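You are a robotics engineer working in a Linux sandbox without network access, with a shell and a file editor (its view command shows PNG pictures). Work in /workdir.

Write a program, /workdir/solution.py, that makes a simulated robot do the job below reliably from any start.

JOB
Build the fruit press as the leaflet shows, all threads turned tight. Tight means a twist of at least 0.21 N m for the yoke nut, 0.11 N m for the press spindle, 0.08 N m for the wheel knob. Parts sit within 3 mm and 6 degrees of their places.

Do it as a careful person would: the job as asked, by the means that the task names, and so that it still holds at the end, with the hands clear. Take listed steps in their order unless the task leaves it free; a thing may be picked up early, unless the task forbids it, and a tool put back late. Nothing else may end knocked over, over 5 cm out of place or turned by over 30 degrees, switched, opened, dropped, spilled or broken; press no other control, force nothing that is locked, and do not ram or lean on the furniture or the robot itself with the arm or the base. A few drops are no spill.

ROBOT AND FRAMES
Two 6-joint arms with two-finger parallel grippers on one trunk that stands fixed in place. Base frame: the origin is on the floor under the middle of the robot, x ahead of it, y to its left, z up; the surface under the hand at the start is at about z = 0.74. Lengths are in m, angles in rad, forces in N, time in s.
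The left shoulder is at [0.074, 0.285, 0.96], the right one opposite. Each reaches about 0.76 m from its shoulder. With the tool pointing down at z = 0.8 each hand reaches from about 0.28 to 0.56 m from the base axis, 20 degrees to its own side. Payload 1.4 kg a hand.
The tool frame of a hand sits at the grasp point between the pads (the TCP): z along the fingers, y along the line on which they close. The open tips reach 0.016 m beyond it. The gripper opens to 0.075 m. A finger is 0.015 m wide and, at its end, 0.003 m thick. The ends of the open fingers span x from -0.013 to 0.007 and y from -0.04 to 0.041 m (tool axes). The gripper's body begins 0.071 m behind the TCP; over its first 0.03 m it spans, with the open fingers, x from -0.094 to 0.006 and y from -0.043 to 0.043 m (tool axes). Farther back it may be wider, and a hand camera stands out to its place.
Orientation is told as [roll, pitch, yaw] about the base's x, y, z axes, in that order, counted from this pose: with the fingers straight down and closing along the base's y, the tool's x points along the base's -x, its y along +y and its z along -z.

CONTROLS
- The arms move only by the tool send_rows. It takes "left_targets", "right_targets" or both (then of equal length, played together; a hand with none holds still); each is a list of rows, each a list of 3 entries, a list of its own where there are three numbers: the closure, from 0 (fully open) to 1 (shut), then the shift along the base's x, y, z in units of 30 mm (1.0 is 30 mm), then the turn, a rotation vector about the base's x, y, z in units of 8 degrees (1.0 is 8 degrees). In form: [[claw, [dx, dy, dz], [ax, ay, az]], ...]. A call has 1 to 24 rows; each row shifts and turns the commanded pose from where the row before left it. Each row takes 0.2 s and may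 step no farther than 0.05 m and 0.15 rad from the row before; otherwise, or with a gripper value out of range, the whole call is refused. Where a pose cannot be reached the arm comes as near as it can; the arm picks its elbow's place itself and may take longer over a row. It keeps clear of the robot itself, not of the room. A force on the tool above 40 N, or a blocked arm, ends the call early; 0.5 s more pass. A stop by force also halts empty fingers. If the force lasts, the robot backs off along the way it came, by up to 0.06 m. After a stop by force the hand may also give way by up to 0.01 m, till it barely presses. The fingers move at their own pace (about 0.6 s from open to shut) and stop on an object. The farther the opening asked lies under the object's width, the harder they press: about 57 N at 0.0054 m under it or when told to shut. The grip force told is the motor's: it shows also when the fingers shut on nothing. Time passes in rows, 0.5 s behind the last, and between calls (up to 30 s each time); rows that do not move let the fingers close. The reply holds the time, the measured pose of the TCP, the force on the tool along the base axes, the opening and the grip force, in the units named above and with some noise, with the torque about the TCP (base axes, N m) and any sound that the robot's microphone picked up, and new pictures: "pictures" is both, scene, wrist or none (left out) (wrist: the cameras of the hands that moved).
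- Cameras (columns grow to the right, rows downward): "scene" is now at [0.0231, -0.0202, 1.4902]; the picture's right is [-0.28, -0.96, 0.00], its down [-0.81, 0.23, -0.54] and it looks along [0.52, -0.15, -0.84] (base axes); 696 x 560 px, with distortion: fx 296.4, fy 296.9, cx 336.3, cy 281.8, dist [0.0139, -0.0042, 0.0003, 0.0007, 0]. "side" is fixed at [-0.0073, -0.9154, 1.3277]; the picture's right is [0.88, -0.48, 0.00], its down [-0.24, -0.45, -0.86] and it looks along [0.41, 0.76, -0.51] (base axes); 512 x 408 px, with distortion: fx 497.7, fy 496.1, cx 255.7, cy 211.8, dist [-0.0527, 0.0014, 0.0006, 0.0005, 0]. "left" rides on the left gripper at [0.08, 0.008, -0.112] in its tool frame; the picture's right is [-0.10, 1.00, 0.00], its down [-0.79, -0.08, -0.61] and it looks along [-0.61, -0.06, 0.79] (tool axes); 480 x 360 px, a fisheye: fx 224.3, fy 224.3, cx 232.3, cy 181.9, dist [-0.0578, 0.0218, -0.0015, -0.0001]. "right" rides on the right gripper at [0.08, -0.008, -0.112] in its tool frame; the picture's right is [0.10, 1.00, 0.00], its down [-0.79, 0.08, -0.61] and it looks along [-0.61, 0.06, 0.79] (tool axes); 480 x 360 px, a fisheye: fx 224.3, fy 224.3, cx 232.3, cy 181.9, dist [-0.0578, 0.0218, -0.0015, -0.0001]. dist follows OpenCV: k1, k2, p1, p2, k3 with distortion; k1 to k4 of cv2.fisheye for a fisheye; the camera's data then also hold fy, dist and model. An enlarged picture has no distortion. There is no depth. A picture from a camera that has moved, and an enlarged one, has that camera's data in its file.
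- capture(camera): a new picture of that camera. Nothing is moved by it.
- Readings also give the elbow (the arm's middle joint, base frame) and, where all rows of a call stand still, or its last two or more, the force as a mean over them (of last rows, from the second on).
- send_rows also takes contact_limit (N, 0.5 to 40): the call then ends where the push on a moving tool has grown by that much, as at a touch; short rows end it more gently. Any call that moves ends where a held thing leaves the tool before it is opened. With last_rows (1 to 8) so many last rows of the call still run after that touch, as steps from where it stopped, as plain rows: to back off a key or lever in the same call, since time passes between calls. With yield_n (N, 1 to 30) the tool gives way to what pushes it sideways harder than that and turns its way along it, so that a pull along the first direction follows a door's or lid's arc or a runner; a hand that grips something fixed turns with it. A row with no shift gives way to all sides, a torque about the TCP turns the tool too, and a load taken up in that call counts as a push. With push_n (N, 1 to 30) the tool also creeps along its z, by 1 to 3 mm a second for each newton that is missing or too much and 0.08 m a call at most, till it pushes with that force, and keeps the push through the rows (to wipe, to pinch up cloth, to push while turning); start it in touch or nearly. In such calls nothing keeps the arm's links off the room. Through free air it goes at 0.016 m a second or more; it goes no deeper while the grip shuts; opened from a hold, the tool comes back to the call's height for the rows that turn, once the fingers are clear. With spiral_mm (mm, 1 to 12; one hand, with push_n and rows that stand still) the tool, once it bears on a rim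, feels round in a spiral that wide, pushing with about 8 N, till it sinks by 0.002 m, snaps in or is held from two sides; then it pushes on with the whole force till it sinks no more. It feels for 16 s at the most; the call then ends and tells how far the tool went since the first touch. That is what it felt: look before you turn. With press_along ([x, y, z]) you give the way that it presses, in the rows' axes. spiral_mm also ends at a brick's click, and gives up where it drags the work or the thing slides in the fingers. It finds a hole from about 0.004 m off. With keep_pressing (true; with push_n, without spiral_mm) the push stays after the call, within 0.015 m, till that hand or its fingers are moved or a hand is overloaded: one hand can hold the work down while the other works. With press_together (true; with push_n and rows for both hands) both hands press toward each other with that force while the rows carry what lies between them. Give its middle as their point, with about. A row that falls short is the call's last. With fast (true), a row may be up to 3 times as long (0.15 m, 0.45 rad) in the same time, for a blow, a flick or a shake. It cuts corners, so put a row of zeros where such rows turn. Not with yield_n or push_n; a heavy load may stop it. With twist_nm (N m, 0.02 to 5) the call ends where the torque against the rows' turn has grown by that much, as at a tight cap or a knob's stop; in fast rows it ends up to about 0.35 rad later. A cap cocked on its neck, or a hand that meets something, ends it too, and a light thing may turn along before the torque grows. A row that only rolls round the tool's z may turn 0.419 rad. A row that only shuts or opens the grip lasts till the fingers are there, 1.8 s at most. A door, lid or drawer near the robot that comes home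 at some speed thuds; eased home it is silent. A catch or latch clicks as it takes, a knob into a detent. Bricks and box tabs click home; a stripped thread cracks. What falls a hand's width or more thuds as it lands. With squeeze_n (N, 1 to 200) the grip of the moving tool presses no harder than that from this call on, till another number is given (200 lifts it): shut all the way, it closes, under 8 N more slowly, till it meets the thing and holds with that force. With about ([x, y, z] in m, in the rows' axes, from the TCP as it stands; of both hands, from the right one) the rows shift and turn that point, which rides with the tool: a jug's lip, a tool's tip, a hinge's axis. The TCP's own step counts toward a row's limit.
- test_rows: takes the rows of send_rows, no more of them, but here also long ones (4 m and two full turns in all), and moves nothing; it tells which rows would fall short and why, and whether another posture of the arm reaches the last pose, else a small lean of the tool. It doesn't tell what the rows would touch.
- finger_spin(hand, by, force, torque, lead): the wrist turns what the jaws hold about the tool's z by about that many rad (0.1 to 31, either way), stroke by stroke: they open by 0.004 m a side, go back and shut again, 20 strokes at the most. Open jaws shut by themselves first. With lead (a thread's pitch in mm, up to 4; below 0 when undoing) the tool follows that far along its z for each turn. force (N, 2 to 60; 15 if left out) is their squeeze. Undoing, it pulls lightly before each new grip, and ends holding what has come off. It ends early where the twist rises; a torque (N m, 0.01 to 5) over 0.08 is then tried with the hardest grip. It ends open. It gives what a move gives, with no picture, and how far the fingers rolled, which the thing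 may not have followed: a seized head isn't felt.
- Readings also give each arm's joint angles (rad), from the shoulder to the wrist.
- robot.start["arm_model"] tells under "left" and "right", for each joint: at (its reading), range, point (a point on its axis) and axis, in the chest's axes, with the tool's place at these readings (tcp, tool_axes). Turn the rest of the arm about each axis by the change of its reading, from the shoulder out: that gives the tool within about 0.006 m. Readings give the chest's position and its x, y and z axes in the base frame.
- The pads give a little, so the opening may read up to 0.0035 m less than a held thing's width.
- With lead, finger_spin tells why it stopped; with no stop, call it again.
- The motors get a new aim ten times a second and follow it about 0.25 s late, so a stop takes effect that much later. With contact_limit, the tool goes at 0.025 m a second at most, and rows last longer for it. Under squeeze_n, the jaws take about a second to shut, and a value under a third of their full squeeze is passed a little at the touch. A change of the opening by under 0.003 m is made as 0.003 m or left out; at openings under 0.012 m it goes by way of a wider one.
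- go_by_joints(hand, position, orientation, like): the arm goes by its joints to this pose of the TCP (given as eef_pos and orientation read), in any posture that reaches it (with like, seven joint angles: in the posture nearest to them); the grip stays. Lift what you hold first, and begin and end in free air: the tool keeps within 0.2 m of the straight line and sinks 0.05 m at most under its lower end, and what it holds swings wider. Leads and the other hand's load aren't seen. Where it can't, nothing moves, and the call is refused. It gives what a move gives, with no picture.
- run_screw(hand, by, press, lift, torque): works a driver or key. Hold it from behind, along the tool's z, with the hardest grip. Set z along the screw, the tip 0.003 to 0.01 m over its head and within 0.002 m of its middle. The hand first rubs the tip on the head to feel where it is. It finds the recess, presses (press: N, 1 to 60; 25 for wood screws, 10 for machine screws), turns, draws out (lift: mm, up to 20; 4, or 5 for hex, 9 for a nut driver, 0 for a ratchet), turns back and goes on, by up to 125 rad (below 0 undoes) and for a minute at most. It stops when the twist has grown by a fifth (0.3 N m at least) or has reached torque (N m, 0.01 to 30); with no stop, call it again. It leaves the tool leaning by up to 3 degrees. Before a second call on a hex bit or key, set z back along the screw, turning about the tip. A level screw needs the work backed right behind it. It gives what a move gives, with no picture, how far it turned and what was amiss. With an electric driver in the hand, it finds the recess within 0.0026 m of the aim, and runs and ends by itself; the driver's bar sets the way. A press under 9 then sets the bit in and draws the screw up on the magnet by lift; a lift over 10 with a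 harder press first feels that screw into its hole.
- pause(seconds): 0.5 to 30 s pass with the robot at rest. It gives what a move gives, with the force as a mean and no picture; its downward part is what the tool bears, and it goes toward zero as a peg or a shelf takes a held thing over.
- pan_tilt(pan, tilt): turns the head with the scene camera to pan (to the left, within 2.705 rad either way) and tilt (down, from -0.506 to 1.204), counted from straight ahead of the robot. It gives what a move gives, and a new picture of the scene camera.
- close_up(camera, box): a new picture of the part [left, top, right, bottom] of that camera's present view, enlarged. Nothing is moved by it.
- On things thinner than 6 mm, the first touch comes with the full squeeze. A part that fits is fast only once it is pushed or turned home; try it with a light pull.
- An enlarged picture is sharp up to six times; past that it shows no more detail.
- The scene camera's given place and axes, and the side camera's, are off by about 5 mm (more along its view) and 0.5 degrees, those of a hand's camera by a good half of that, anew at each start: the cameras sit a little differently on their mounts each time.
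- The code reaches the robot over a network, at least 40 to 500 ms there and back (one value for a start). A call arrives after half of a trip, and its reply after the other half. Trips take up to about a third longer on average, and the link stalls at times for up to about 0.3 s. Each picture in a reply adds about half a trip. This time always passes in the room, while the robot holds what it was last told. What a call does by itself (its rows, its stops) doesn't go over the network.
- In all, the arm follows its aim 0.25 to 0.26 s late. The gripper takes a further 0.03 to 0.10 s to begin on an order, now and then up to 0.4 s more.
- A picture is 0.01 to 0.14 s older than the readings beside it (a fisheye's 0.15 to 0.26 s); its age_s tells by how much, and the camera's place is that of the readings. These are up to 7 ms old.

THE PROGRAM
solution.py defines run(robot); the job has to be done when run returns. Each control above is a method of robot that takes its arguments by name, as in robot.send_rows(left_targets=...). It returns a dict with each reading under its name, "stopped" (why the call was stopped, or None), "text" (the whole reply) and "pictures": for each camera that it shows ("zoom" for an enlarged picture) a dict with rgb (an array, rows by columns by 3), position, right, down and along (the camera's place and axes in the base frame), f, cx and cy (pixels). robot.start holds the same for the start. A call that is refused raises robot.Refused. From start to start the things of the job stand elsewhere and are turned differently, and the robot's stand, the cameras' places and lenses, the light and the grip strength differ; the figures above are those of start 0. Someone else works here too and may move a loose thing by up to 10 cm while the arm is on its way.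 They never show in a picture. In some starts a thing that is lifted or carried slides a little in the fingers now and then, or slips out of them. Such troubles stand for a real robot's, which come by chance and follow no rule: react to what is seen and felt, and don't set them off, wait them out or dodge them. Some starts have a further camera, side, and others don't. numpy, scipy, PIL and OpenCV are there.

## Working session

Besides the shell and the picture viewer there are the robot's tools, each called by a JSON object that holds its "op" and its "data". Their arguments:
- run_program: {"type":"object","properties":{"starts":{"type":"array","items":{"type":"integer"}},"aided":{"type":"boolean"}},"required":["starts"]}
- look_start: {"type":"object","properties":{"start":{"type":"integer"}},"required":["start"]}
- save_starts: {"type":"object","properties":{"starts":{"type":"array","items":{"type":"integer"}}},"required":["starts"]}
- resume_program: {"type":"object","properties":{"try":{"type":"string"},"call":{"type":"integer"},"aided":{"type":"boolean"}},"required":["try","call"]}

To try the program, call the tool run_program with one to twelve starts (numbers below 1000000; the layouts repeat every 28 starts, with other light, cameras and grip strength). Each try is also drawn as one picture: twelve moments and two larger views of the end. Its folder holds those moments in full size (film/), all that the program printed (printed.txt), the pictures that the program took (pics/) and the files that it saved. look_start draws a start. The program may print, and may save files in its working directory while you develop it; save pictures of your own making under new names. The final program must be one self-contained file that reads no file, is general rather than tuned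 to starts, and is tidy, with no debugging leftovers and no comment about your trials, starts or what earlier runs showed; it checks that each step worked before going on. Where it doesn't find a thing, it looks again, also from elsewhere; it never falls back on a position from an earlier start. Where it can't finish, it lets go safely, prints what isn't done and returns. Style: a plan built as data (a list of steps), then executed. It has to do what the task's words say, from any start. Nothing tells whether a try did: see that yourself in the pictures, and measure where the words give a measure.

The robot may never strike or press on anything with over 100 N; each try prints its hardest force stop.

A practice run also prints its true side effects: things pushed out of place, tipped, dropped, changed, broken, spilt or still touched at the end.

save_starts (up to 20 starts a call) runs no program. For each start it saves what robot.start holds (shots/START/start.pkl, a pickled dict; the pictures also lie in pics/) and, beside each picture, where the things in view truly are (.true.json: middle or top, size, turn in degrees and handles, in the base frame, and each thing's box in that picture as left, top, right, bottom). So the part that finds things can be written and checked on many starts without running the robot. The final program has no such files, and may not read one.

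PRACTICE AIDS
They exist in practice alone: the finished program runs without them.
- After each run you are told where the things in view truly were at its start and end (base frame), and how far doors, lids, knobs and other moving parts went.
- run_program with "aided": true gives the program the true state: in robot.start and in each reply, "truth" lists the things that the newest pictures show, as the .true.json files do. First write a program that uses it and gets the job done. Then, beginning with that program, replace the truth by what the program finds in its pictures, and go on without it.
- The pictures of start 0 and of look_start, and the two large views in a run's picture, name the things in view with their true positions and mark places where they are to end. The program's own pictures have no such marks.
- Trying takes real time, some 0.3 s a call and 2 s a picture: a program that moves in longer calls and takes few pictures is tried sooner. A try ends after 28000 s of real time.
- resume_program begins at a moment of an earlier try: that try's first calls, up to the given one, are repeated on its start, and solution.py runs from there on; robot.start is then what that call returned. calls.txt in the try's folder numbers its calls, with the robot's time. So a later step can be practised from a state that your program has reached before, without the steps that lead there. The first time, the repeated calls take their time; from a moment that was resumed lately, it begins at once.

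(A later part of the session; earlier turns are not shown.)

```bash
cd /workdir; cat src/j_job.py
```

```text
# ---------------------------------------------------------------- doing the steps

class Missing(Failed):
    """A thing is not where it was thought to be."""

    def __init__(self, thing):
        super().__init__(f'the {thing.name} is not where it was')
        self.thing = thing


class Job:
    PARKED = {'left': np.array([-0.35, -0.3, 0.97, 1.37, 0, 0]), 'right': np.array([0, -0.3, 0.97, 1.37, 0, 0])}
    HOLD_DOUBTS = (doubt((1.5, 0.5, 0.3), (1, 2, 1)), doubt((1.5, 0.7, 3), (2, 6, 2)))      # as taken; after a slide
    HOVER, PRESS, TUG, MOST_MISHAPS = 5 * MM, 3 * MM, 12 * MM, 6
    TORQUE_MARGIN, WRIST_FRICTION = 1.5, 0.1
    PROBES = [(0, 0), (0, 0)] + [radius * heading(2.4 * k)[:2] for k, radius in enumerate(np.sqrt(np.linspace(0.5, 6, 22)))]

    def __init__(self, robot):
        self.world, self.arms = World(), [Arm(robot, hand) for hand in HANDS]
        self.head, self.planner = Head(robot, self.world), Planner(self.world, self.arms)
        self.base_near = False

    # ---- getting about

    def go(self, arm, T, opening, exact):
        for _ in range(3):
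            up, onward = self.planner.route(arm, T, opening)
            with contextlib.suppress(FellShort):
                if up:
                    arm.follow(up)
                if opening:
                    arm.set_opening(opening)
                return arm.arrive(onward[:-1], T) if exact else arm.follow(onward, exact=False)
        raise Failed(f'the {arm.hand} arm does not get there')

    def travel(self, arm, T, opening=None):
        for other in self.arms:
            if other is not arm:
                self.park(other)
        self.go(arm, T, opening, True)

    def park(self, arm):
        if not arm.parked:
            self.go(arm, arm.calibration.pose_at(self.PARKED[arm.hand]), None, False)
            arm.parked = True

    # ---- looking

    def look(self, arm, wanted=(), points=None, half=100):
        """Takes a picture with the hand's camera and learns from it where the hand, its load and the things are."""
        view = arm.picture(points, half)
        camera = arm.calibration.freedom(arm.motors, arm.sides)
        view.pose, view.screens = arm.pose @ arm.mount, arm.screens()
        if arm.held:
            self.find_load(arm, view)
            view.screens.append(Item(arm.held.kind.shape, arm.pose @ arm.hold, rides=True))
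        fit = self.world.fit(view, camera, wanted)
        if fit:
            mine = fit.columns[camera]
            arm.calibration.learn(arm.sides, camera, fit.amounts[mine], fit.covariance[mine, mine])
            moved, view.pose = arm.pose @ arm.mount @ inv(view.pose), arm.pose @ arm.mount
            for item in view.screens:
                item.pose = moved @ item.pose
        return view

    def find_load(self, arm, view):
        """Measures how the thing in the hand lies there."""
        if arm.emptied:
            raise Blocked(f'the {arm.held.name} has slipped out of the {arm.hand} hand')
        kind, bar = arm.held.kind, 0.0
        pivot = arm.pose @ pose(PAD, ry(np.arctan2(arm.hold[0, 2], arm.hold[2, 2])))
        sight_line = apply(inv(pivot), view.pose[:3, 3])
        ways = np.eye(6)                # it shifts across the line of sight, along the closing line, and downward
        ways[:3, 0], ways[:3, 2] = np.cross([0, 1, 0], sight_line) / norm(sight_line), pivot[2, :3] * [1, 0, 1]
        for slid, hold in enumerate((arm.first_hold, arm.hold)):
            spread = (ways * self.HOLD_DOUBTS[slid])[:, :5 if kind is STAVE else 6]
            item = Item(kind.shape, arm.pose @ hold, (Freedom(pivot, spread),))
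            fit = Fit(view, [item], None, view.screens)
            in_view = fit.count()
            fit.search()
            if item.fits and item.weakest > bar and item.seen > 0.75 * in_view and np.abs(fit.amounts).max() < 3.3:
                arm.hold = inv(arm.pose) @ fit.pose_of(item)
                arm.first_hold = arm.hold if slid else arm.first_hold
                if item.weakest > 0.58:
                    return
            bar = min(item.weakest, 0.5) + 0.12

    def sight(self, arm, thing, points):
        """A look that has to show the thing, or something that rests on it. In the rack, a stave may show faintly."""
        def shows(points, share):
            for link in thing.stack:
                link.loosen(share)
            view = self.look(arm, thing.stack, points)
            if thing.doubt[5] > 20 * DEG:
                self.world.find_turn(thing, view)
            if thing.kind.flips and thing.trace is not None and not thing.support:
                self.world.find_side(thing, view)
            return (any(other.shown for other in self.world.things if thing in other.stack)
                    or share > 1 and thing.support is self.world.rack and thing.support.shown and not thing.absent)
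        if not (shows(points, 0.4) or shows(points, 1.5) or (shows(None, 3) and shows(points, 0.4))):
            raise Missing(thing)

    def calibrate(self, arm):
        """Looks at the things on the arm's side from a few places, which shows the errors of its joints."""
        if arm.calibration.looks >= 2:
            return
        near = sorted(self.world.located(), key=lambda thing: norm(thing.middle - SHOULDER[arm.hand]))
        middle = np.mean([thing.middle for thing in near[:4]] + [self.world.base.middle] * 3, 0)
        for side in (0, 0.9, -0.9, 0.4, -0.4):
            T = self.planner.outlook(arm, middle, side)
            if T is not None and arm.calibration.looks < 3:
                self.travel(arm, T, 0.07)
                if not arm.mount_known:
                    arm.find_fingers()
                self.look(arm)
        if arm.calibration.looks < 2:
            raise Failed(f'the {arm.hand} camera does not show the parts')

    def prepare(self):
        for arm in self.arms:
            arm.find_fingers()
            arm.follow(np.linspace(arm.joints, self.PARKED[arm.hand], 14)[1:], exact=False)
            arm.parked = True
        self.head.survey()
        self.search()
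        if not self.world.base.located:
            raise Failed('the press base cannot be found')

    def search(self, views=()):
        """Looks with the hands' cameras for what is missing: from all sides where it got lost, and then around."""
        world, views = self.world, list(views)
        traces = [thing.trace for thing in world.missing() if thing.trace is not None]
        middles = traces or [thing.middle for thing in world.located()]
        grid = sorted((point for point in ground_grid(0.15) if point[0] > 0.15
                       and any(norm(point[:2] - middle[:2]) < 0.25 for middle in middles)),
                      key=lambda point: min([norm(point - trace) for trace in traces], default=point[0]))
        for side, point in [(side, None) for side in (0, 1.2, -1.2, 0.6) if traces] + [(0, point) for point in grid]:
            if not world.missing():
                return
            if point is None:
                point = np.r_[np.mean([thing.trace for thing in world.missing() if thing.trace is not None] or traces, 0)[:2],
                              TABLE_Z + 0.02]
            side += self.planner.whim * self.planner.chance.uniform(-0.3, 0.3)
            arm = next((arm for arm in sorted(self.arms, key=lambda arm: norm(point - SHOULDER[arm.hand]))
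                        if self.planner.outlook(arm, point, side) is not None), None)
            if arm:
                with contextlib.suppress(Failed):
                    self.calibrate(arm)
                    self.travel(arm, self.planner.outlook(arm, point, side), 0.07)
                    self.look(arm)
                    views.append(self.look(arm, (), point[None], 135))
                    world.find_missing(views[:1] + views[1:][-3:])

    def find_again(self, suspect=None):
        """Checks the loose things and the one that a hand has missed, and looks for all that are not where they were.

        One that shows nowhere else is taken to be in its place still, unless it may have fallen over."""
        for arm in self.arms:
            self.park(arm)
        view, gone = self.head.check(suspect.stack if suspect else ())
        gone |= {suspect} if suspect and suspect.astray else set()
        before = [(thing, thing.support, thing.local) for thing in gone if not thing.astray]
        for thing, middle in [(thing, thing.middle) for thing in gone]:
            thing.lose(middle)
        self.world.find_missing([view])
        self.search([view])
        for thing, support, local in before:
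            if thing.local is None and not (support is self.world.rack and thing.absent):
                thing.support, thing.local, thing.astray = support, local, False

    # ---- taking and putting

    def close_in(self, thing, grasp):
        """Brings the open fingers to a thing; gives the pose aimed at, or None where it lies too unlike what was planned."""
        arm, hold = grasp.arm, inv(grasp.pose) @ thing.pose
        self.calibrate(arm)

        def over(height):
            return raised(thing.pose @ inv(hold), height)
        terrain = self.world.terrain()
        high = self.planner.headroom(arm, over(0), arm.cloud(grasp.opening), terrain)
        wide, narrow = (self.planner.rise(apply(over(0), hand_clouds(grasp.opening)[0]), terrain, margin) for margin in (15, 6))
        low = min(wide - 5 * MM, max(high, narrow))
        self.travel(arm, over(max(low, high)), grasp.opening)
        self.look(arm)
        for _ in range(3):
            self.sight(arm, thing, np.vstack([apply(thing.pose, thing.kind.shape.skin[::5]), arm.pose[:3, 3]]))
            change = twist_of(inv(grasp.pose) @ over(0))
            if norm(change[:3]) > 15 * MM or norm(change[3:]) > 7 * DEG:
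                return None
            miss = arm.miss(over(low))
            arm.settle(over(low), 0.3 * grasp.gap)
            if miss < 2 * grasp.gap:
                break
        arm.follow(arm.straight(over(0), 8 * MM), still=1)
        arm.resume(0.5)
        arm.settle(over(0), 3 * MM)
        if arm.miss(over(0)) > 4.5 * MM:
            raise Blocked(f'the fingers do not get around the {thing.name}')
        return over(0)

    def reach_for(self, thing, grasp):
        """Shuts the fingers on a thing; gives its pose in the hand, or None as close_in does."""
        arm, T = grasp.arm, self.close_in(thing, grasp)
        if T is None:
            return None
        arm.jaws(0)
        aside = apply(inv(arm.pose) @ T, PAD) - PAD
        if not -4.5 * MM < arm.opening - grasp.width < 2.5 * MM:
            arm.jaws(grasp.opening)
            raise Missing(thing)
        return shifted(inv(T) @ thing.pose, aside * [1, 0, 1])

    def rake(self, thing, hook, shift):
        """Sets the shut fingers behind an edge of a thing and draws it over the table."""
        arm, T = hook.arm, self.close_in(thing, hook)
        if T is not None:
            arm.follow(arm.straight(shifted(T, shift), 5 * MM), lead=arm.lead_for(arm.joints, -UP), still=1)
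            moved = (arm.pose[:3, 3] - T[:3, 3]) * [1, 1, 0]
            thing.put(shifted(thing.pose, moved * (1 - hook.gap / norm(shift))), None, ON_TABLE)
            thing.loosen(3)
            self.let_go(thing, hook)

    def caught(self, arm, T):
        """Whether something holds the load, with the hand at T, against a light tug to and fro along the line of sight."""
        ends = []
        for side in (-1, 1, 0):
            arm.follow(arm.straight(shifted(T, side * self.TUG * heading(yaw_of(T))), 4 * MM), still=1)
            ends.append(arm.pose[:2, 3])
        return norm(ends[1] - ends[0]) < self.TUG

    def put(self, thing, move):
        """Sets the thing in the hand down in its place, feeling it through each gate on the way, and lets go."""
        arm, grasp, place, shape = move.give.arm, move.give, move.place, thing.kind.shape
        rise = self.planner.rise(apply(place.entry, shape.skin), self.world.terrain())
        gates = [(gate, play) for gate, play in place.gates if gate < rise] or [(0, 5 * MM)]
        deepest = max(7 * MM, 0.14 * norm(shape.skin[:, :2], axis=1).max())

        def over(height, aside=(0, 0)):
            return self.planner.holding(arm, shifted(place.entry @ move.fold, np.r_[aside, height]), grasp)

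        def height():
            return (arm.pose @ arm.hold)[2, 3] - place.entry[2, 3]

        def look(height):
            points = apply(place.entry @ move.fold, shape.skin[::5])
            points = np.vstack([points + UP * height, points, apply(arm.pose @ arm.hold, shape.skin[::5])])
            points = np.vstack([points[points[:, 2] < points[:, 2].min() + height + 0.03], arm.pose[:3, 3]])
            if place.support:
                self.sight(arm, place.support.stack[0], points)
            else:
                self.look(arm, (), points)

        def enter(gate, play):
            depth = min(deepest, gate + self.PRESS)
            for attempt, probe in enumerate(self.PROBES):
                aside = np.array(probe) * min(play, 1.2 * MM)
                if attempt % 3 == 0 and (play < 3 * MM or attempt):
                    arm.settle(over(gate + self.HOVER), 2 * MM)
                    look(gate + self.HOVER)
                arm.come_down(over(gate - depth, aside), depth + 9 * MM)
                if gate < 2 * MM or height() < gate - min(depth - 3.5 * MM, gate / 2):
                    return aside
            raise Failed(f'the {thing.name} does not go in')

        top = gates[0][0] + self.HOVER
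        high = max(top, self.planner.headroom(arm, over(0), arm.cloud(), self.world.terrain()))
        self.travel(arm, over(high))
        for _ in range(4):
            look(height())
            aside = [enter(gate, play) for gate, play in gates][-1]
            for press in (self.PRESS, 3 * self.PRESS):
                if height() > MM or press == self.PRESS:
                    arm.follow(arm.straight(over(-press, aside), 4 * MM), still=1)
            if height() < 2.5 * MM and (not place.thread or gates[0][0] > 0.01 or self.caught(arm, over(-self.PRESS, aside))):
                break
            arm.lift(top + self.HOVER + 3 * self.PRESS, 5 * MM)
        else:
            raise Failed(f'the {thing.name} does not go all the way down')
        T = turned_about(place.entry @ move.fold, place.entry[:3, 3], yaw_of(arm.pose @ arm.hold @ inv(place.entry @ move.fold))
                         ) if place.thread else place.pose @ move.fold
        thing.put(T, place.support, place.slack)
        thing.astray = False
        if thing.kind is SPINDLE and not grasp.firm:
            thing.forget_turn()
        hold, arm.held = arm.hold, None
        if place.thread and tilt_of(grasp.pose) < 25 * DEG:
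            self.tighten(thing, place, grasp, T @ inv(hold))
        else:
            self.let_go(thing, grasp)

    def tighten(self, thing, place, grasp, start):
        try:
            self.screw(thing, place, grasp, start)
        finally:
            self.let_go(thing, grasp)

    def screw(self, thing, place, grasp, start):
        """Turns a thing down its thread till it is tight. The hand holds it at start, and turns back between strokes."""
        arm, thread, axis, first = grasp.arm, place.thread, place.pose[:3, 3], thing.pose
        sweep, travel, flat = self.planner.sweep(arm, start, axis, -1), first[2, 3] - axis[2], np.pi / 3
        angle = behind = 0.0        # how far the hand is turned, and how much farther the thing is

        def sunk(angle):
            return np.clip((angle + behind - np.pi) / (2 * np.pi) * thread.pitch, 0, max(travel, 0))

        def hand_at(angle, lift=0.0):
            return raised(turned_about(start, axis, -angle), lift - sunk(angle))

        def arc(to, step, lift):
            angles = np.linspace(angle, to, int(abs(to - angle) / step) + 2)[1:]
            return list(arm.joints_for(np.array([hand_at(between, lift) for between in angles])))

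        snug = False
        while behind < (travel / thread.pitch + 4) * 2 * np.pi:
            before, free = angle, behind > 0 and travel - sunk(sweep) > thread.pitch + MM
            path = arc(min(sweep, angle + 0.5), 0.05, 0) if snug else arc(
                sweep, 0.41 if free else 0.145, -self.PRESS * (behind < 2 * np.pi))
            try:
                arm.follow(path, exact=False, jaws=0, fast=bool(free),
                           twist_nm=self.TORQUE_MARGIN * thread.torque + self.WRIST_FRICTION)
                stopped = False
            except Blocked:
                stopped = True
            angle = wrap(yaw_of(start @ inv(arm.pose)) - np.pi / 2) + np.pi / 2
            thing.put(raised(turned_about(first, axis, -angle - behind), -sunk(angle)), place.support, place.slack)
            if arm.opening < grasp.width - 5 * MM:
                raise Blocked(f'the fingers have lost the {thing.name}')
            if snug and stopped and angle - before < 0.3:
                thing.tight = True
                thing.forget_turn()
                return
            snug, back = stopped, flat * ((angle + 0.15) // flat)
            if back > 0 and angle > sweep - 0.5:
                start = raised(start, grasp.pose[2, 3] - start[2, 3])
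                path = arc(angle - back, 0.41, 6 * MM)
                angle, behind = angle - back, behind + back
                arm.follow([*path[:-1], *arm.descent(hand_at(angle), 6 * MM)], exact=False, jaws=grasp.opening, fast=True, still=1)
                arm.settle(hand_at(angle), 3 * MM)
        raise Failed(f'the {thing.name} does not get tight')

    def let_go(self, thing, grasp):
        """Opens the hand, lifts it off the thing and looks at that."""
        arm = grasp.arm
        arm.relax()
        arm.jaws(grasp.opening)
        arm.lift(self.planner.rise(apply(arm.pose, hand_clouds(arm.opening)[0]), self.world.terrain(), 15))
        self.sight(arm, thing, apply(thing.pose, thing.kind.shape.skin[::5]))

    def carry(self, thing, move):
        """Makes a move. Where the thing cannot be put in its place, it goes back to where it came from."""
        arm, width = move.take.arm, move.take.width
        hold = self.reach_for(thing, move.take)
        if hold is None:
            return
        origin = next((home for home in self.world.homes(thing) if self.sits(thing, home)), Place(thing.support, thing.local))
        arm.held, arm.held_width, arm.hold, arm.first_hold, thing.local = thing, width, hold, hold, None
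        thing.bound, thing.tight = move.place, False
        try:
            self.put(thing, move)
        except Failed:
            if arm.held and not arm.emptied and tilt_of(origin.pose) < 5 * DEG:
                self.put(thing, Move(move.take, move.take, origin, 0))
            raise

    def go_on_screwing(self, thing, place):
        grasp = self.planner.turning_grasp(thing)
        hold = self.reach_for(thing, grasp)
        if hold is not None:
            self.tighten(thing, place, grasp, thing.pose @ inv(hold))

    # ---- the base

    def bring_base_near(self):
        """One move toward having the base where the hands reach over it."""
        base = self.world.base
        goal, in_way = self.planner.site()
        if in_way:
            way = [(BASE.shape, blend(base.pose, goal, share)) for share in np.linspace(0, 1, 7)]
            self.carry(in_way[0], self.planner.move_aside(in_way[0], way, goal[:3, 3]))
        elif not np.allclose(goal, base.pose):
            self.pull(self.planner.pull(goal), goal[:3, 3] - base.pose[:3, 3])
        else:
            self.base_near = True

    def pull(self, grasp, shift):
        """Drags the base by its rim, with a pull that grows till it follows."""
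        arm, base = grasp.arm, self.world.base
        if self.reach_for(base, grasp) is None:
            return
        start, before, way, force, done = arm.pose, base.pose, shift / norm(shift), 4.0, 0.0
        with contextlib.suppress(Blocked):
            for _ in range(40):
                aim = min(done + 0.015, norm(shift))
                joints = arm.joints_for(shifted(start, way * aim))
                arm.follow([joints], lead=arm.lead_for(joints, way * force + UP * 4), still=1)
                moved = arm.pose[:3, 3] - start[:3, 3]
                base.put(shifted(before, moved * [1, 1, 0]), None, ON_TABLE)
                done = moved @ way
                force += (aim - done - 2 * MM) * 130
                if done > norm(shift) - 5 * MM or force > 25 or moved[2] > 3.5 * MM:
                    break
        base.loosen(2)
        self.let_go(base, grasp)

    # ---- the steps

    def sits(self, thing, place):
        if not thing.located or thing.support is not place.support:
            return False
        off = inv(place.local) @ thing.local
        askew = abs(wrap(yaw_of(off), 2 * np.pi / thing.kind.folds)) if thing.kind.looks and not place.thread else 0
        return norm(off[:3, 3] * [1, 1, 0.7 if place.thread else 1]) < 2.8 * MM and max(tilt_of(off), askew) < 5.5 * DEG

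    @staticmethod
    def on_thread(thing, place):
        if not (place.thread and thing.support is place.support):
            return False
        off = inv(place.local) @ thing.local
        return norm(off[:2, 3]) < 4 * MM and off[2, 3] < place.thread.travel + 2 * MM

    def left(self, step):
        """The things of a step that are not yet as it wants them."""
        if not step.places:
            return [] if self.base_near else step.things
        return [thing for thing in step.things
                if not any(self.sits(thing, place) and (thing.tight or not place.thread) for place in step.places)]

    def advance(self, thing, step):
        """Makes the next move that brings a thing on."""
        if not thing.located:
            raise Missing(thing)
        free = [place for place in step.places if not any(
            self.sits(other, place) or self.on_thread(other, place) for other in step.things if other is not thing)]
        started = [place for place in free if self.on_thread(thing, place)]
        if not step.places:
            self.bring_base_near()
        elif started:
            self.go_on_screwing(thing, started[0])
        elif move := self.planner.move(thing, free):
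            self.carry(thing, move)
        else:
            self.rake(thing, *self.planner.rake(thing))

    def empty_hands(self):
        """Lowers what a hand still holds onto whatever is under it, and lets go."""
        for arm in self.arms:
            if arm.held:
                thing, terrain = arm.held, self.world.terrain()
                if not arm.emptied:
                    with contextlib.suppress(Failed):
                        drop = terrain.above(apply(arm.pose, arm.cloud()), 1).min()
                        arm.follow(arm.straight(raised(arm.pose, -max(drop, 0)), 8 * MM), still=1)
                thing.lose(apply(arm.pose @ arm.hold, thing.kind.shape.centre))
                arm.held = None
                arm.relax()
                arm.jaws(arm.held_width + 8 * MM)
                arm.lift(0.04)

    def recover(self, mishap):
        """Gets the hands empty and finds out where the things are that the mishap has put in doubt."""
        self.empty_hands()
        if isinstance(mishap, Missing) and mishap.thing.located:
            self.find_again(mishap.thing)
        elif isinstance(mishap, Missing) or any(thing.trace is not None for thing in self.world.missing()):
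            self.find_again()

    def do(self, step):
        """Does a step, and goes on till it has seen it done. A thing that gives trouble waits for the others."""
        order = sorted(step.things, key=lambda thing: norm(thing.middle - self.world.base.middle) if thing.located else 1)
        mishaps, mishap, thing = dict.fromkeys(order, 0), None, order[0]
        for _ in range(14 + 6 * len(order)):
            try:
                if mishap:
                    self.recover(mishap)
                mishap, left = None, self.left(step)
                if not left:
                    return
                thing = min(left, key=lambda thing: (mishaps[thing] + self.world.buried(thing), order.index(thing)))
                self.planner.whim = min(0.7 * mishaps[thing], 2.5)
                self.advance(thing, step)
            except Failed as trouble:
                mishap = trouble
                mishaps[thing] += 1
                if mishaps[thing] > self.MOST_MISHAPS:
                    raise
        raise Failed(f'too many attempts to {step.text}')

    def retire(self):
        """Gets the hands empty and clear."""
        for action in (self.empty_hands, *(lambda arm=arm: self.park(arm) for arm in self.arms)):
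            with contextlib.suppress(Failed, self.head.robot.Refused):
                action()
```

```bash
cd /workdir; cat src/i_planner.py
```

```text
# ---------------------------------------------------------------- planning moves

@dataclass
class Thread:
    torque: float               # N m that count as tight
    travel: float               # from where it starts to where it is tight
    pitch: float


@dataclass(eq=False)
class Place:
    """Where a thing is to go."""
    support: Thing              # None for the table
    local: np.ndarray           # the pose there
    gates: tuple = ()           # where the thing enters something on its way down: height over the place, and play
    thread: Thread = None

    @property
    def pose(self):
        return self.support.pose @ self.local if self.support else self.local

    @property
    def slack(self):
        play = min([play for _, play in self.gates], default=0) / MM
        if self.thread:
            return doubt((0.4, 0.4, 2), (0.7, 0.7, 2))
        return doubt((play / 2, play / 2, 0.4), (1.5, 1.5, 1)) if self.support else ON_TABLE

    @property
    def entry(self):
        """Where the thing is set down; a threaded one goes on from there by turning."""
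        return raised(self.pose, self.thread.travel if self.thread else 0)


@dataclass
class Grasp:
    arm: Arm
    pose: np.ndarray            # of the hand
    turn: float                 # of the pinch about the thing's z, a multiple of its fold
    width: float                # of the thing between the pads
    opening: float              # of the fingers on their way in and out
    gap: float                  # the room that they have then
    cost: float
    firm: bool                  # or a makeshift


@dataclass
class Move:
    take: Grasp
    give: Grasp
    place: Place
    cost: float

    @property
    def fold(self):
        """How the thing will be turned in its place."""
        return at(R=rz(self.give.turn - self.take.turn))


def cheapest(options):
    return min(filter(None, options), key=lambda option: option.cost, default=None)


def turned_about(T, centre, angle):
    """The pose T, turned about the upright through the centre."""
    return pose(centre, rz(angle)) @ pose(-centre) @ T


class Planner:
    TILTS = np.arange(-180, 180, 10) * DEG                  # of the hand on a thing, about the closing line
    GAPS = ((10 * MM, 0.0), (6 * MM, 0.4), (3.5 * MM, 1.5))     # and their costs
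    TRAVEL_HEIGHTS = (0.11, 0.05)                           # of an empty hand, and of a load
    LEAST_ROOM, MOST_LEAN, SPARE_HEIGHT, HANDOVER_COST = 0.03, 72 * DEG, 0.016, 3.0
    TUCKED = np.array([-0.15, 1.2, 1.35, 0.0])              # the joints between azimuth and roll
    BENDING, WELL_BENT = np.array([0, -0.5, 1, -0.5, 0, 0]), 0.8    # how the elbow bends under a steady hand, and how far

    def __init__(self, world, arms):
        self.world, self.arms = world, arms
        self.whim, self.chance = 0.0, np.random.default_rng(0)      # after a mishap, whim makes it try another way

    @staticmethod
    def arm_clear(arm, joints, terrain):
        _, points, axes = chain(arm.hand, joints)
        elbow, knuckle, wrist = points[2:5]
        motor = wrist + np.outer((0, 0.035, 0.07), axes[4])
        return terrain.clear(np.vstack([np.linspace(elbow, knuckle, 7)[2:], motor]), 45)

    def hand_fits(self, arm, T, opening, terrain):
        tips, rest = hand_clouds(opening)
        return (terrain.clear(apply(T, tips), 2, 0.5) and terrain.clear(apply(T, rest), 4, 2)
                and self.arm_clear(arm, arm.joints_for(T), terrain))

    @staticmethod
    def rise(points, terrain, margin=8):
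        """How far the points have to be lifted to be clear of everything."""
        return max(0.0, margin * MM - terrain.above(points, margin).min())

    def headroom(self, arm, T, cloud, terrain):
        """How high over T the hand is well clear of everything, as far as it reaches."""
        heights = np.linspace(0, self.rise(apply(T, cloud), terrain, 15), 24)
        room = joint_room(arm.joints_for(np.array([raised(T, height) for height in heights])))
        return heights[np.argmax(np.r_[room[1:], -1] < 0.02)]

    @staticmethod
    def holding(arm, T, grasp):
        """The pose of the hand at which the thing in it is at T; a round thing may be turned any way."""
        turn = 0 if arm.held.kind.looks else yaw_of(inv(T) @ grasp.pose @ arm.hold)
        return T @ at(R=rz(turn)) @ inv(arm.hold)

    def sweep(self, arm, T, centre, way, limit=3.3):
        """How far the hand can turn from T about the upright through the centre, that way round."""
        angles = np.arange(0.1, limit, 0.1)
        room = joint_room(arm.joints_for(np.array([turned_about(T, centre, way * angle) for angle in angles])))
        return 0.1 * np.argmax(np.r_[room, -1] < self.LEAST_ROOM)

    @functools.lru_cache(maxsize=32)
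    def styles(self, kind):
        """The ways to hold a thing: the hand's pose on it, the width between the pads, and 0 or a makeshift's cost."""
        return tuple(zip(*((frame @ at(R=rz(flip) @ ry(-tilt)) @ pose(-PAD), width,
                            (index >= len(kind.pinches)) * (1 + 0.15 * index))
                           for index, (frame, width) in enumerate(kind.pinches + kind.makeshifts)
                           for flip in ((0, np.pi) if kind.looks else (0,)) for tilt in self.TILTS)))

    def grasps(self, kind, T, terrain, rise, threaded=False, only=None):
        """For each arm and way to hold a thing at T, the best grasp from which the hand can rise that far."""
        holds, widths, penalties = self.styles(kind)
        poses = T @ np.array(around(kind.folds, at()))[:, None] @ np.array(holds)
        folds, styles = np.nonzero(poses[..., 2, 2] > np.cos(self.MOST_LEAN))
        poses, found = poses[folds, styles], {}
        for arm in self.arms:
            joints = arm.joints_for(poses)
            room, spare = (np.minimum(joint_room(joints), joint_room(arm.joints_for(pose(UP * height) @ poses)))
                           for height in (rise, rise + self.SPARE_HEIGHT))
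            leans = (np.arccos(poses[:, 2, 2].clip(max=1)) / (25 * DEG)) ** 2
            costs = 3 * leans if threaded else leans + 0.1 * joints[:, 5] ** 2
            costs += sum(0.15 / (free.clip(0, 0.5) + 0.05) for free in (room, spare)) + np.array(penalties)[styles]
            costs += self.whim * self.chance.random(costs.shape)
            for index in sorted(np.flatnonzero(room > self.LEAST_ROOM), key=costs.item):
                hand, cost, style = poses[index], costs[index], styles[index]
                best, width = found.get((arm, style)), widths[style]
                if (best and best.cost <= cost) or (only is not None and (arm, style) not in only):
                    continue
                if threaded:
                    stroke = self.sweep(arm, hand, T[:3, 3], -1)
                    cost += 3.3 - stroke if stroke >= 1.2 else np.inf
                for gap, more in self.GAPS:
                    turn, opening = 2 * np.pi * folds[index] / kind.folds, width + 2 * gap
                    if cost + more < (best.cost if best else np.inf) and self.hand_fits(arm, hand, opening, terrain):
                        found[arm, style] = Grasp(arm, hand, turn, width, opening, gap, cost + more, not penalties[style])
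                        break
        return found

    def grasps_at(self, thing, T, without, threaded=False, only=None):
        """The grasps on a thing at T, given the terrain without it."""
        shape = thing.kind.shape
        rise = self.rise(apply(T, shape.skin), without)
        return self.grasps(thing.kind, T, Terrain(without.heights, [(shape, T)]), rise, threaded, only)

    def turning_grasp(self, thing):
        grasp = cheapest(self.grasps_at(thing, thing.pose, self.world.terrain([thing]), True).values())
        if not grasp:
            raise Failed(f'no hand gets at the {thing.name}')
        return grasp

    @staticmethod
    def pair(takes, gives, place):
        return cheapest(Move(take, gives[key], place, take.cost + gives[key].cost)
                        for key, take in takes.items() if key in gives)

    def stops(self, thing, without, spacing=0.045, R=np.eye(3)):
        """Free places where a thing can lie for a while, turned by R."""
        shape, spots = thing.kind.shape, ground_grid(spacing)
        spots = spots[self.world.room_around(spots) > 0.05]
        turns = np.arange(8 if abs(R[2, 2]) < 0.9 else 4 if thing.kind.folds == 2 else 1) * np.pi / 4
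        rest, skin = shape.lying(R), shape.skin[::3]
        places = [Place(None, flat(x, y, turn) @ rest) for x, y, _ in spots for turn in turns]
        places = [place for place in places if without.clear(apply(place.pose, skin), 18, -1)
                  and without.clear(apply(place.pose, skin), 45, -100) and self.world.room_around(apply(place.pose, skin)).min() > 0.025]
        homes = [home for home in self.world.homes(thing) if without.clear(apply(home.pose, shape.skin * 0.8), 0, -3)]
        return homes * int(R[2, 2] > 0.9) + places

    def stopovers(self, thing, without, first, last):
        """Groups of stops on a thing's way from the first arm to the last; each group may lead on to those before it."""
        def handy_for(arms, R=np.eye(3)):
            return sorted(self.stops(thing, without, R=R), key=lambda stop: (stop.support is None) * 0.1 + max(
                abs(norm(stop.pose[:2, 3] - SHOULDER[arm.hand][:2]) - 0.36) for arm in arms))
        yield handy_for([first, last])[:16]
        for R in thing.kind.rests if tilt_of(thing.pose) > 20 * DEG else ():
            yield handy_for([first], R)[:48]
        yield handy_for([first])[:50]

    def choose_end(self, stave):
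        """Of a stave that lies, either end may become the top: takes the one that is easier to get at."""
        def cost(T):
            takes = self.grasps_at(stave, T, without).values()
            return min([take.cost + (tilt_of(inv(T) @ take.pose) / (25 * DEG)) ** 2 for take in takes], default=np.inf)
        without = self.world.terrain([stave])
        stave.local = min(stave.local, stave.local @ at(z=STAVE_LENGTH, R=ry(np.pi)), key=cost)

    def move(self, thing, places):
        """The next move that brings a thing to one of the places, straight or by a stop where it is taken anew; or None."""
        if thing.kind is STAVE and not thing.support:
            self.choose_end(thing)
        without = self.world.terrain([thing])
        takes = self.grasps_at(thing, thing.pose, without)
        gives = {place: {key: grasp for key, grasp in self.grasps_at(thing, place.entry, without, bool(place.thread)).items()
                         if grasp.firm} for place in places}
        ends = [grasp for grasps in gives.values() for grasp in grasps.values()]
        if not ends:
            raise Failed(f'no hand gets at the place of the {thing.name}')
        if not takes:
            return None
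        best = cheapest(self.pair(takes, gives[place], place) for place in places)
        take, give = cheapest(takes.values()), cheapest(ends)
        if best and best.cost < take.cost + give.cost + self.HANDOVER_COST + 1.5:
            return best
        onward = [(grasps, 0.0) for grasps in gives.values()]       # grasps at a stop, and the cost of the way on
        for stops in self.stopovers(thing, without, take.arm, give.arm):
            for stop in stops:
                there = self.grasps_at(thing, stop.pose, without)
                rest = min([there[key].cost + grasps[key].cost + more for grasps, more in onward
                            for key in there.keys() & grasps.keys()], default=None)
                if rest is not None:
                    wobbly = thing.kind.topples and stop.support is None and tilt_of(stop.pose) < 20 * DEG
                    onward.append((there, rest + self.HANDOVER_COST + 12 * wobbly))
                    if first := self.pair(takes, there, stop):
                        first.cost += onward[-1][1]
                        best = cheapest([best, first])
            if best:
                break
        return best

    def hooks(self, thing, way, terrain):
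        """Ways to set the shut fingers behind an edge of a thing so that they can draw it that way, the best first."""
        shape, opening, gap, found = thing.kind.shape, 2 * MM, 4 * MM, []
        alone, (tips, rest) = Terrain(0 * terrain.heights, [(shape, thing.pose)]), hand_clouds(opening)
        spots = thing.middle - np.outer(np.arange(-shape.radius, shape.radius + 0.04, MM), way)
        for arm, roll, lean in itertools.product(self.arms, (0, 90 * DEG, -90 * DEG), np.arange(0, 66, 4) * DEG):
            R = rz(bearing(thing.middle - SHOULDER[arm.hand])) @ ry(-lean) @ rz(roll)
            if lean > 30 * DEG and way @ heading(bearing(SHOULDER[arm.hand] - thing.middle)) < 0.9:
                continue
            ends = tips @ R.T
            starts = spots - ends[ends[:, 2] < ends[:, 2].min() + 0.5 * MM].mean(0)
            rises = -alone.above(starts[:, None] + np.vstack([tips, rest[rest[:, 2] < 0.03]]) @ R.T, 0).min(1)
            depths = np.maximum.accumulate(rises) - rises
            for depth in np.array([9, 6, 4, 2.5, 1.5]) * MM:
                first = np.argmax(depths >= depth)
                if not first or first + 3 >= len(spots):
                    continue
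                T = pose(starts[first + (3 if depth > 3 * MM else 0)] + UP * rises[first], R)
                joints = arm.joints_for(np.array([T, raised(T, depth + self.SPARE_HEIGHT)]))
                room = joint_room(joints).min()
                if room > 0 and terrain.clear(apply(T, rest), 2, 0) and self.arm_clear(arm, joints[0], terrain):
                    cost = (lean / (25 * DEG)) ** 2 + 30 * MM / depth + 0.3 / (min(room, 0.5) + 0.05)
                    found.append(Grasp(arm, T, 0, 0, opening, gap, cost + self.whim * self.chance.random(), False))
        return sorted(found, key=lambda hook: hook.cost)

    def rake(self, thing):
        """A hook and a shift that draw a thing over the table to where it is easier to take."""
        def trouble(shift):
            takes = self.grasps_at(thing, shifted(thing.pose, shift), without).values()
            return min([take.cost + 3 * (not take.firm) for take in takes], default=50) + 25 * norm(shift)

        def passes(hook, shift):
            return all(joint_room(hook.arm.joints_for(T)) > 0 and self.hand_fits(hook.arm, T, hook.opening, without)
                       for T in (shifted(hook.pose, share * shift) for share in shares))
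        without, skin = self.world.terrain([thing]), apply(thing.pose, thing.kind.shape.skin[::3])
        homeward = bearing(min((shoulder - thing.middle for shoulder in SHOULDER.values()), key=norm))
        options, shares = [], np.linspace(0, 1, 6)
        for aside in np.r_[15, -15, -150:181:30] * DEG if skin[:, 2].max() < TABLE_Z + 0.03 else ():
            hooks = self.hooks(thing, heading(homeward + aside), self.world.terrain())[:12]
            for shift in np.outer((0.025, 0.05, 0.075, 0.1), heading(homeward + aside)):
                if (self.world.room_around(thing.middle + shift) < min(0.03, self.world.room_around(thing.middle))
                        or not all(without.clear(skin + share * shift, 2, -2) for share in shares[1:])):
                    break
                hook = next((hook for hook in hooks if passes(hook, shift)), None)
                options += [(trouble(shift) + hook.cost + 3 * abs(aside), hook, shift)] if hook else []
        if not options:
            raise Failed(f'no hand gets the {thing.name} to its place')
        return min(options, key=lambda option: option[0])[1:]

    def move_aside(self, thing, keep_free, goal):
        """A move that takes a thing off the ground that these shapes cover, to where it is handy for the goal."""
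        without = self.world.terrain([thing])
        takes = self.grasps_at(thing, thing.pose, without)
        shoulder = min(SHOULDER.values(), key=lambda shoulder: norm(shoulder - goal))
        stops = sorted(self.stops(thing, Terrain(without.heights, keep_free), 0.025),
                       key=lambda stop: abs(norm(stop.pose[:2, 3] - shoulder[:2]) - 0.33)
                       + 0.3 * norm(stop.pose[:3, 3] - thing.pose[:3, 3]))
        after = Terrain(without.heights, keep_free[-1:])
        for stop in stops:
            move = self.pair(takes, self.grasps_at(thing, stop.pose, after, only=takes), stop)
            if move and move.cost < cheapest(takes.values()).cost + 4:
                return move
        raise Failed(f'there is no room for the {thing.name}')

    def site(self):
        """Where to pull the base so that the hands reach over it, and what lies in the way."""
        world = self.world
        start, outline = world.base.pose, apply(world.base.pose, BASE.shape.cloud(8 * MM)) * [1, 1, 0] + UP * TABLE_Z
        near_rack = min(HANDS, key=lambda hand: norm(SHOULDER[hand] - world.rack.middle))
        loose = [thing for thing in world.located([world.base, world.rack, world.holder])]
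        fixed = world.terrain([world.base, *loose], walls=False)
        skins = {thing: apply(thing.pose, thing.kind.shape.skin[::3]) * [1, 1, 0] + UP * TABLE_Z for thing in loose}
        footprint = Terrain(0 * world.floor, [(BASE.shape, start)])

        def reach_cost(point):
            away = {hand: norm(point[:2] - SHOULDER[hand][:2]) for hand in HANDS}
            return 40 * max(0, min(away.values()) - 0.385) + 15 * max(0, away[near_rack] - 0.41)
        best = (reach_cost(start[:3, 3]) - 0.4, start, [])
        for angle in yaw_of(start) + np.r_[30:151:5, 210:331:5] * DEG:
            in_way = set()
            for shift in np.outer(np.arange(0.01, 0.3, 0.01), heading(angle)):
                if world.room_around(start[:3, 3] + shift) < 0.07 or not fixed.clear(outline + shift, 15, -1):
                    break
                in_way |= {thing for thing in loose if not footprint.clear(skins[thing] - shift, 15, -1)}
                cost = reach_cost(start[:3, 3] + shift) + 2 * norm(shift) + sum(
                    0.1 + 10 * thing.kind.shape.radius for thing in in_way)
                if cost < best[0]:
                    best = (cost, shifted(start, shift), [thing for thing in loose if thing in in_way])
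        return best[1:]

    def pull(self, goal):
        """A grasp on the base's rim, on the side toward the goal."""
        base, terrain = self.world.base, self.world.terrain()
        shift = goal[:3, 3] - base.pose[:3, 3]
        options = []
        for pinch_place in itertools.product(BASE.pinches, around(2, at())):
            (frame, width), side = pinch_place
            askew = abs(wrap(bearing(apply(base.pose @ side, frame[:3, 3]) - base.pose[:3, 3]) - bearing(shift)))
            if askew < 16 * DEG:
                rim = Kind('rim', BASE.shape, (), 1, 1, ((side @ frame, width),))
                ends = self.grasps(rim, goal, self.world.terrain([base], [(BASE.shape, goal)]), 0.03)
                move = self.pair(self.grasps(rim, base.pose, terrain, 0.03), ends, None)
                options += [(move.cost + 10 * askew, move.take)] if move else []
        if not options:
            raise Failed('no hand gets at the rim of the press base')
        return min(options, key=lambda option: option[0])[1]

    def outlook(self, arm, point, side=0.0):
        """A pose well over everything from which the hand's camera looks at the point, turned about that far aside."""
        terrain, cloud = self.world.terrain(), np.vstack(hand_clouds(WIDEST))
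        turns = sorted(np.arange(-180, 180, 20) * DEG, key=lambda turn: abs(turn - side))
        for turn, height, tilt in itertools.product(turns, (0.22, 0.17, 0.26), (0, 20 * DEG, -20 * DEG)):
            R = rz(bearing(point - SHOULDER[arm.hand]) + turn) @ ry(-tilt)
            ray = R @ arm.mount[:3, 2]
            T = pose(point + ray * height / ray[2], R)
            joints = arm.joints_for(T)
            if (joint_room(joints) > 0.1 and terrain.clear(apply(T, cloud), 45 if arm.calibration.looks < 2 else 20)
                    and self.arm_clear(arm, joints, terrain)):
                return T
        return None

    def route(self, arm, T, opening=None):
        """Joint angles that lead to T: straight up, across above everything, and straight down."""
        terrain, begin = self.world.terrain(), arm.calibration.pose_at(arm.target)
        cloud = arm.cloud(opening)
        if joint_room(arm.joints_for(T)) < -0.03:
            raise Failed(f'the {arm.hand} arm does not reach that far')
        far = norm(T[:2, 3] - begin[:2, 3]) > 0.05

        def upward(end, cloud, margin, spare):
            points = apply(end, cloud)
            needed = self.rise(points, terrain, margin)
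            wanted = max(needed + spare, far * (TABLE_Z + self.TRAVEL_HEIGHTS[bool(arm.held)] - points[:, 2].min()))
            line = np.array(arm.line_up(end, wanted, 2 * MM))
            heights = np.array([arm.calibration.pose_at(joints)[2, 3] for joints in line]) - end[2, 3]
            height = heights[(joint_room(line) > 0.08) | (heights < needed + MM)].max()
            return arm.line_up(end, max(height - 0.1 * MM, 0), 0.02) if height >= needed - 2 * MM else None

        def across(corners, margin):
            path = []
            for a, b in zip(corners, corners[1:]):
                ends = [forward(arm.hand, joints) for joints in (a, (a + b) / 2, b)]
                steps = [twist_of(inv(A) @ B) for A, B in zip(ends, ends[1:])]
                count = int(sum(max(norm(step[:3]) / 0.042, norm(step[3:]) / 0.13) for step in steps)) + 1
                fine = np.linspace(a, b, 3 * count + 1)[1:] if norm(b - a) else []
                if not all(terrain.clear(apply(arm.calibration.pose_at(joints), cloud), margin, margin - 2)
                           and self.arm_clear(arm, joints, terrain) for joints in fine):
                    return None
                path += list(fine[2::3])
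            return path

        for margin, spare in itertools.product((15, 8, 3), (0.0, 0.05, 0.11, 0.2)):
            up, down = upward(begin, arm.cloud(), margin, spare), upward(T, cloud, margin, spare)
            for share in (0, 0.2, 0.4, 0.7, 1) if up and down else ():
                corners = [end + self.BENDING * far * max(0, self.WELL_BENT - end[2]) for end in (up[-1], down[-1])]
                corners = [end + share * (np.r_[end[0], self.TUCKED, end[5]] - end) for end in corners]
                path = across([up[-1], *corners, down[-1]], margin)
                if path is not None:
                    return up[1:], path + down[::-1] * (len(down) > 1 or not path)
        raise Failed(f'the {arm.hand} arm finds no clear way')
```

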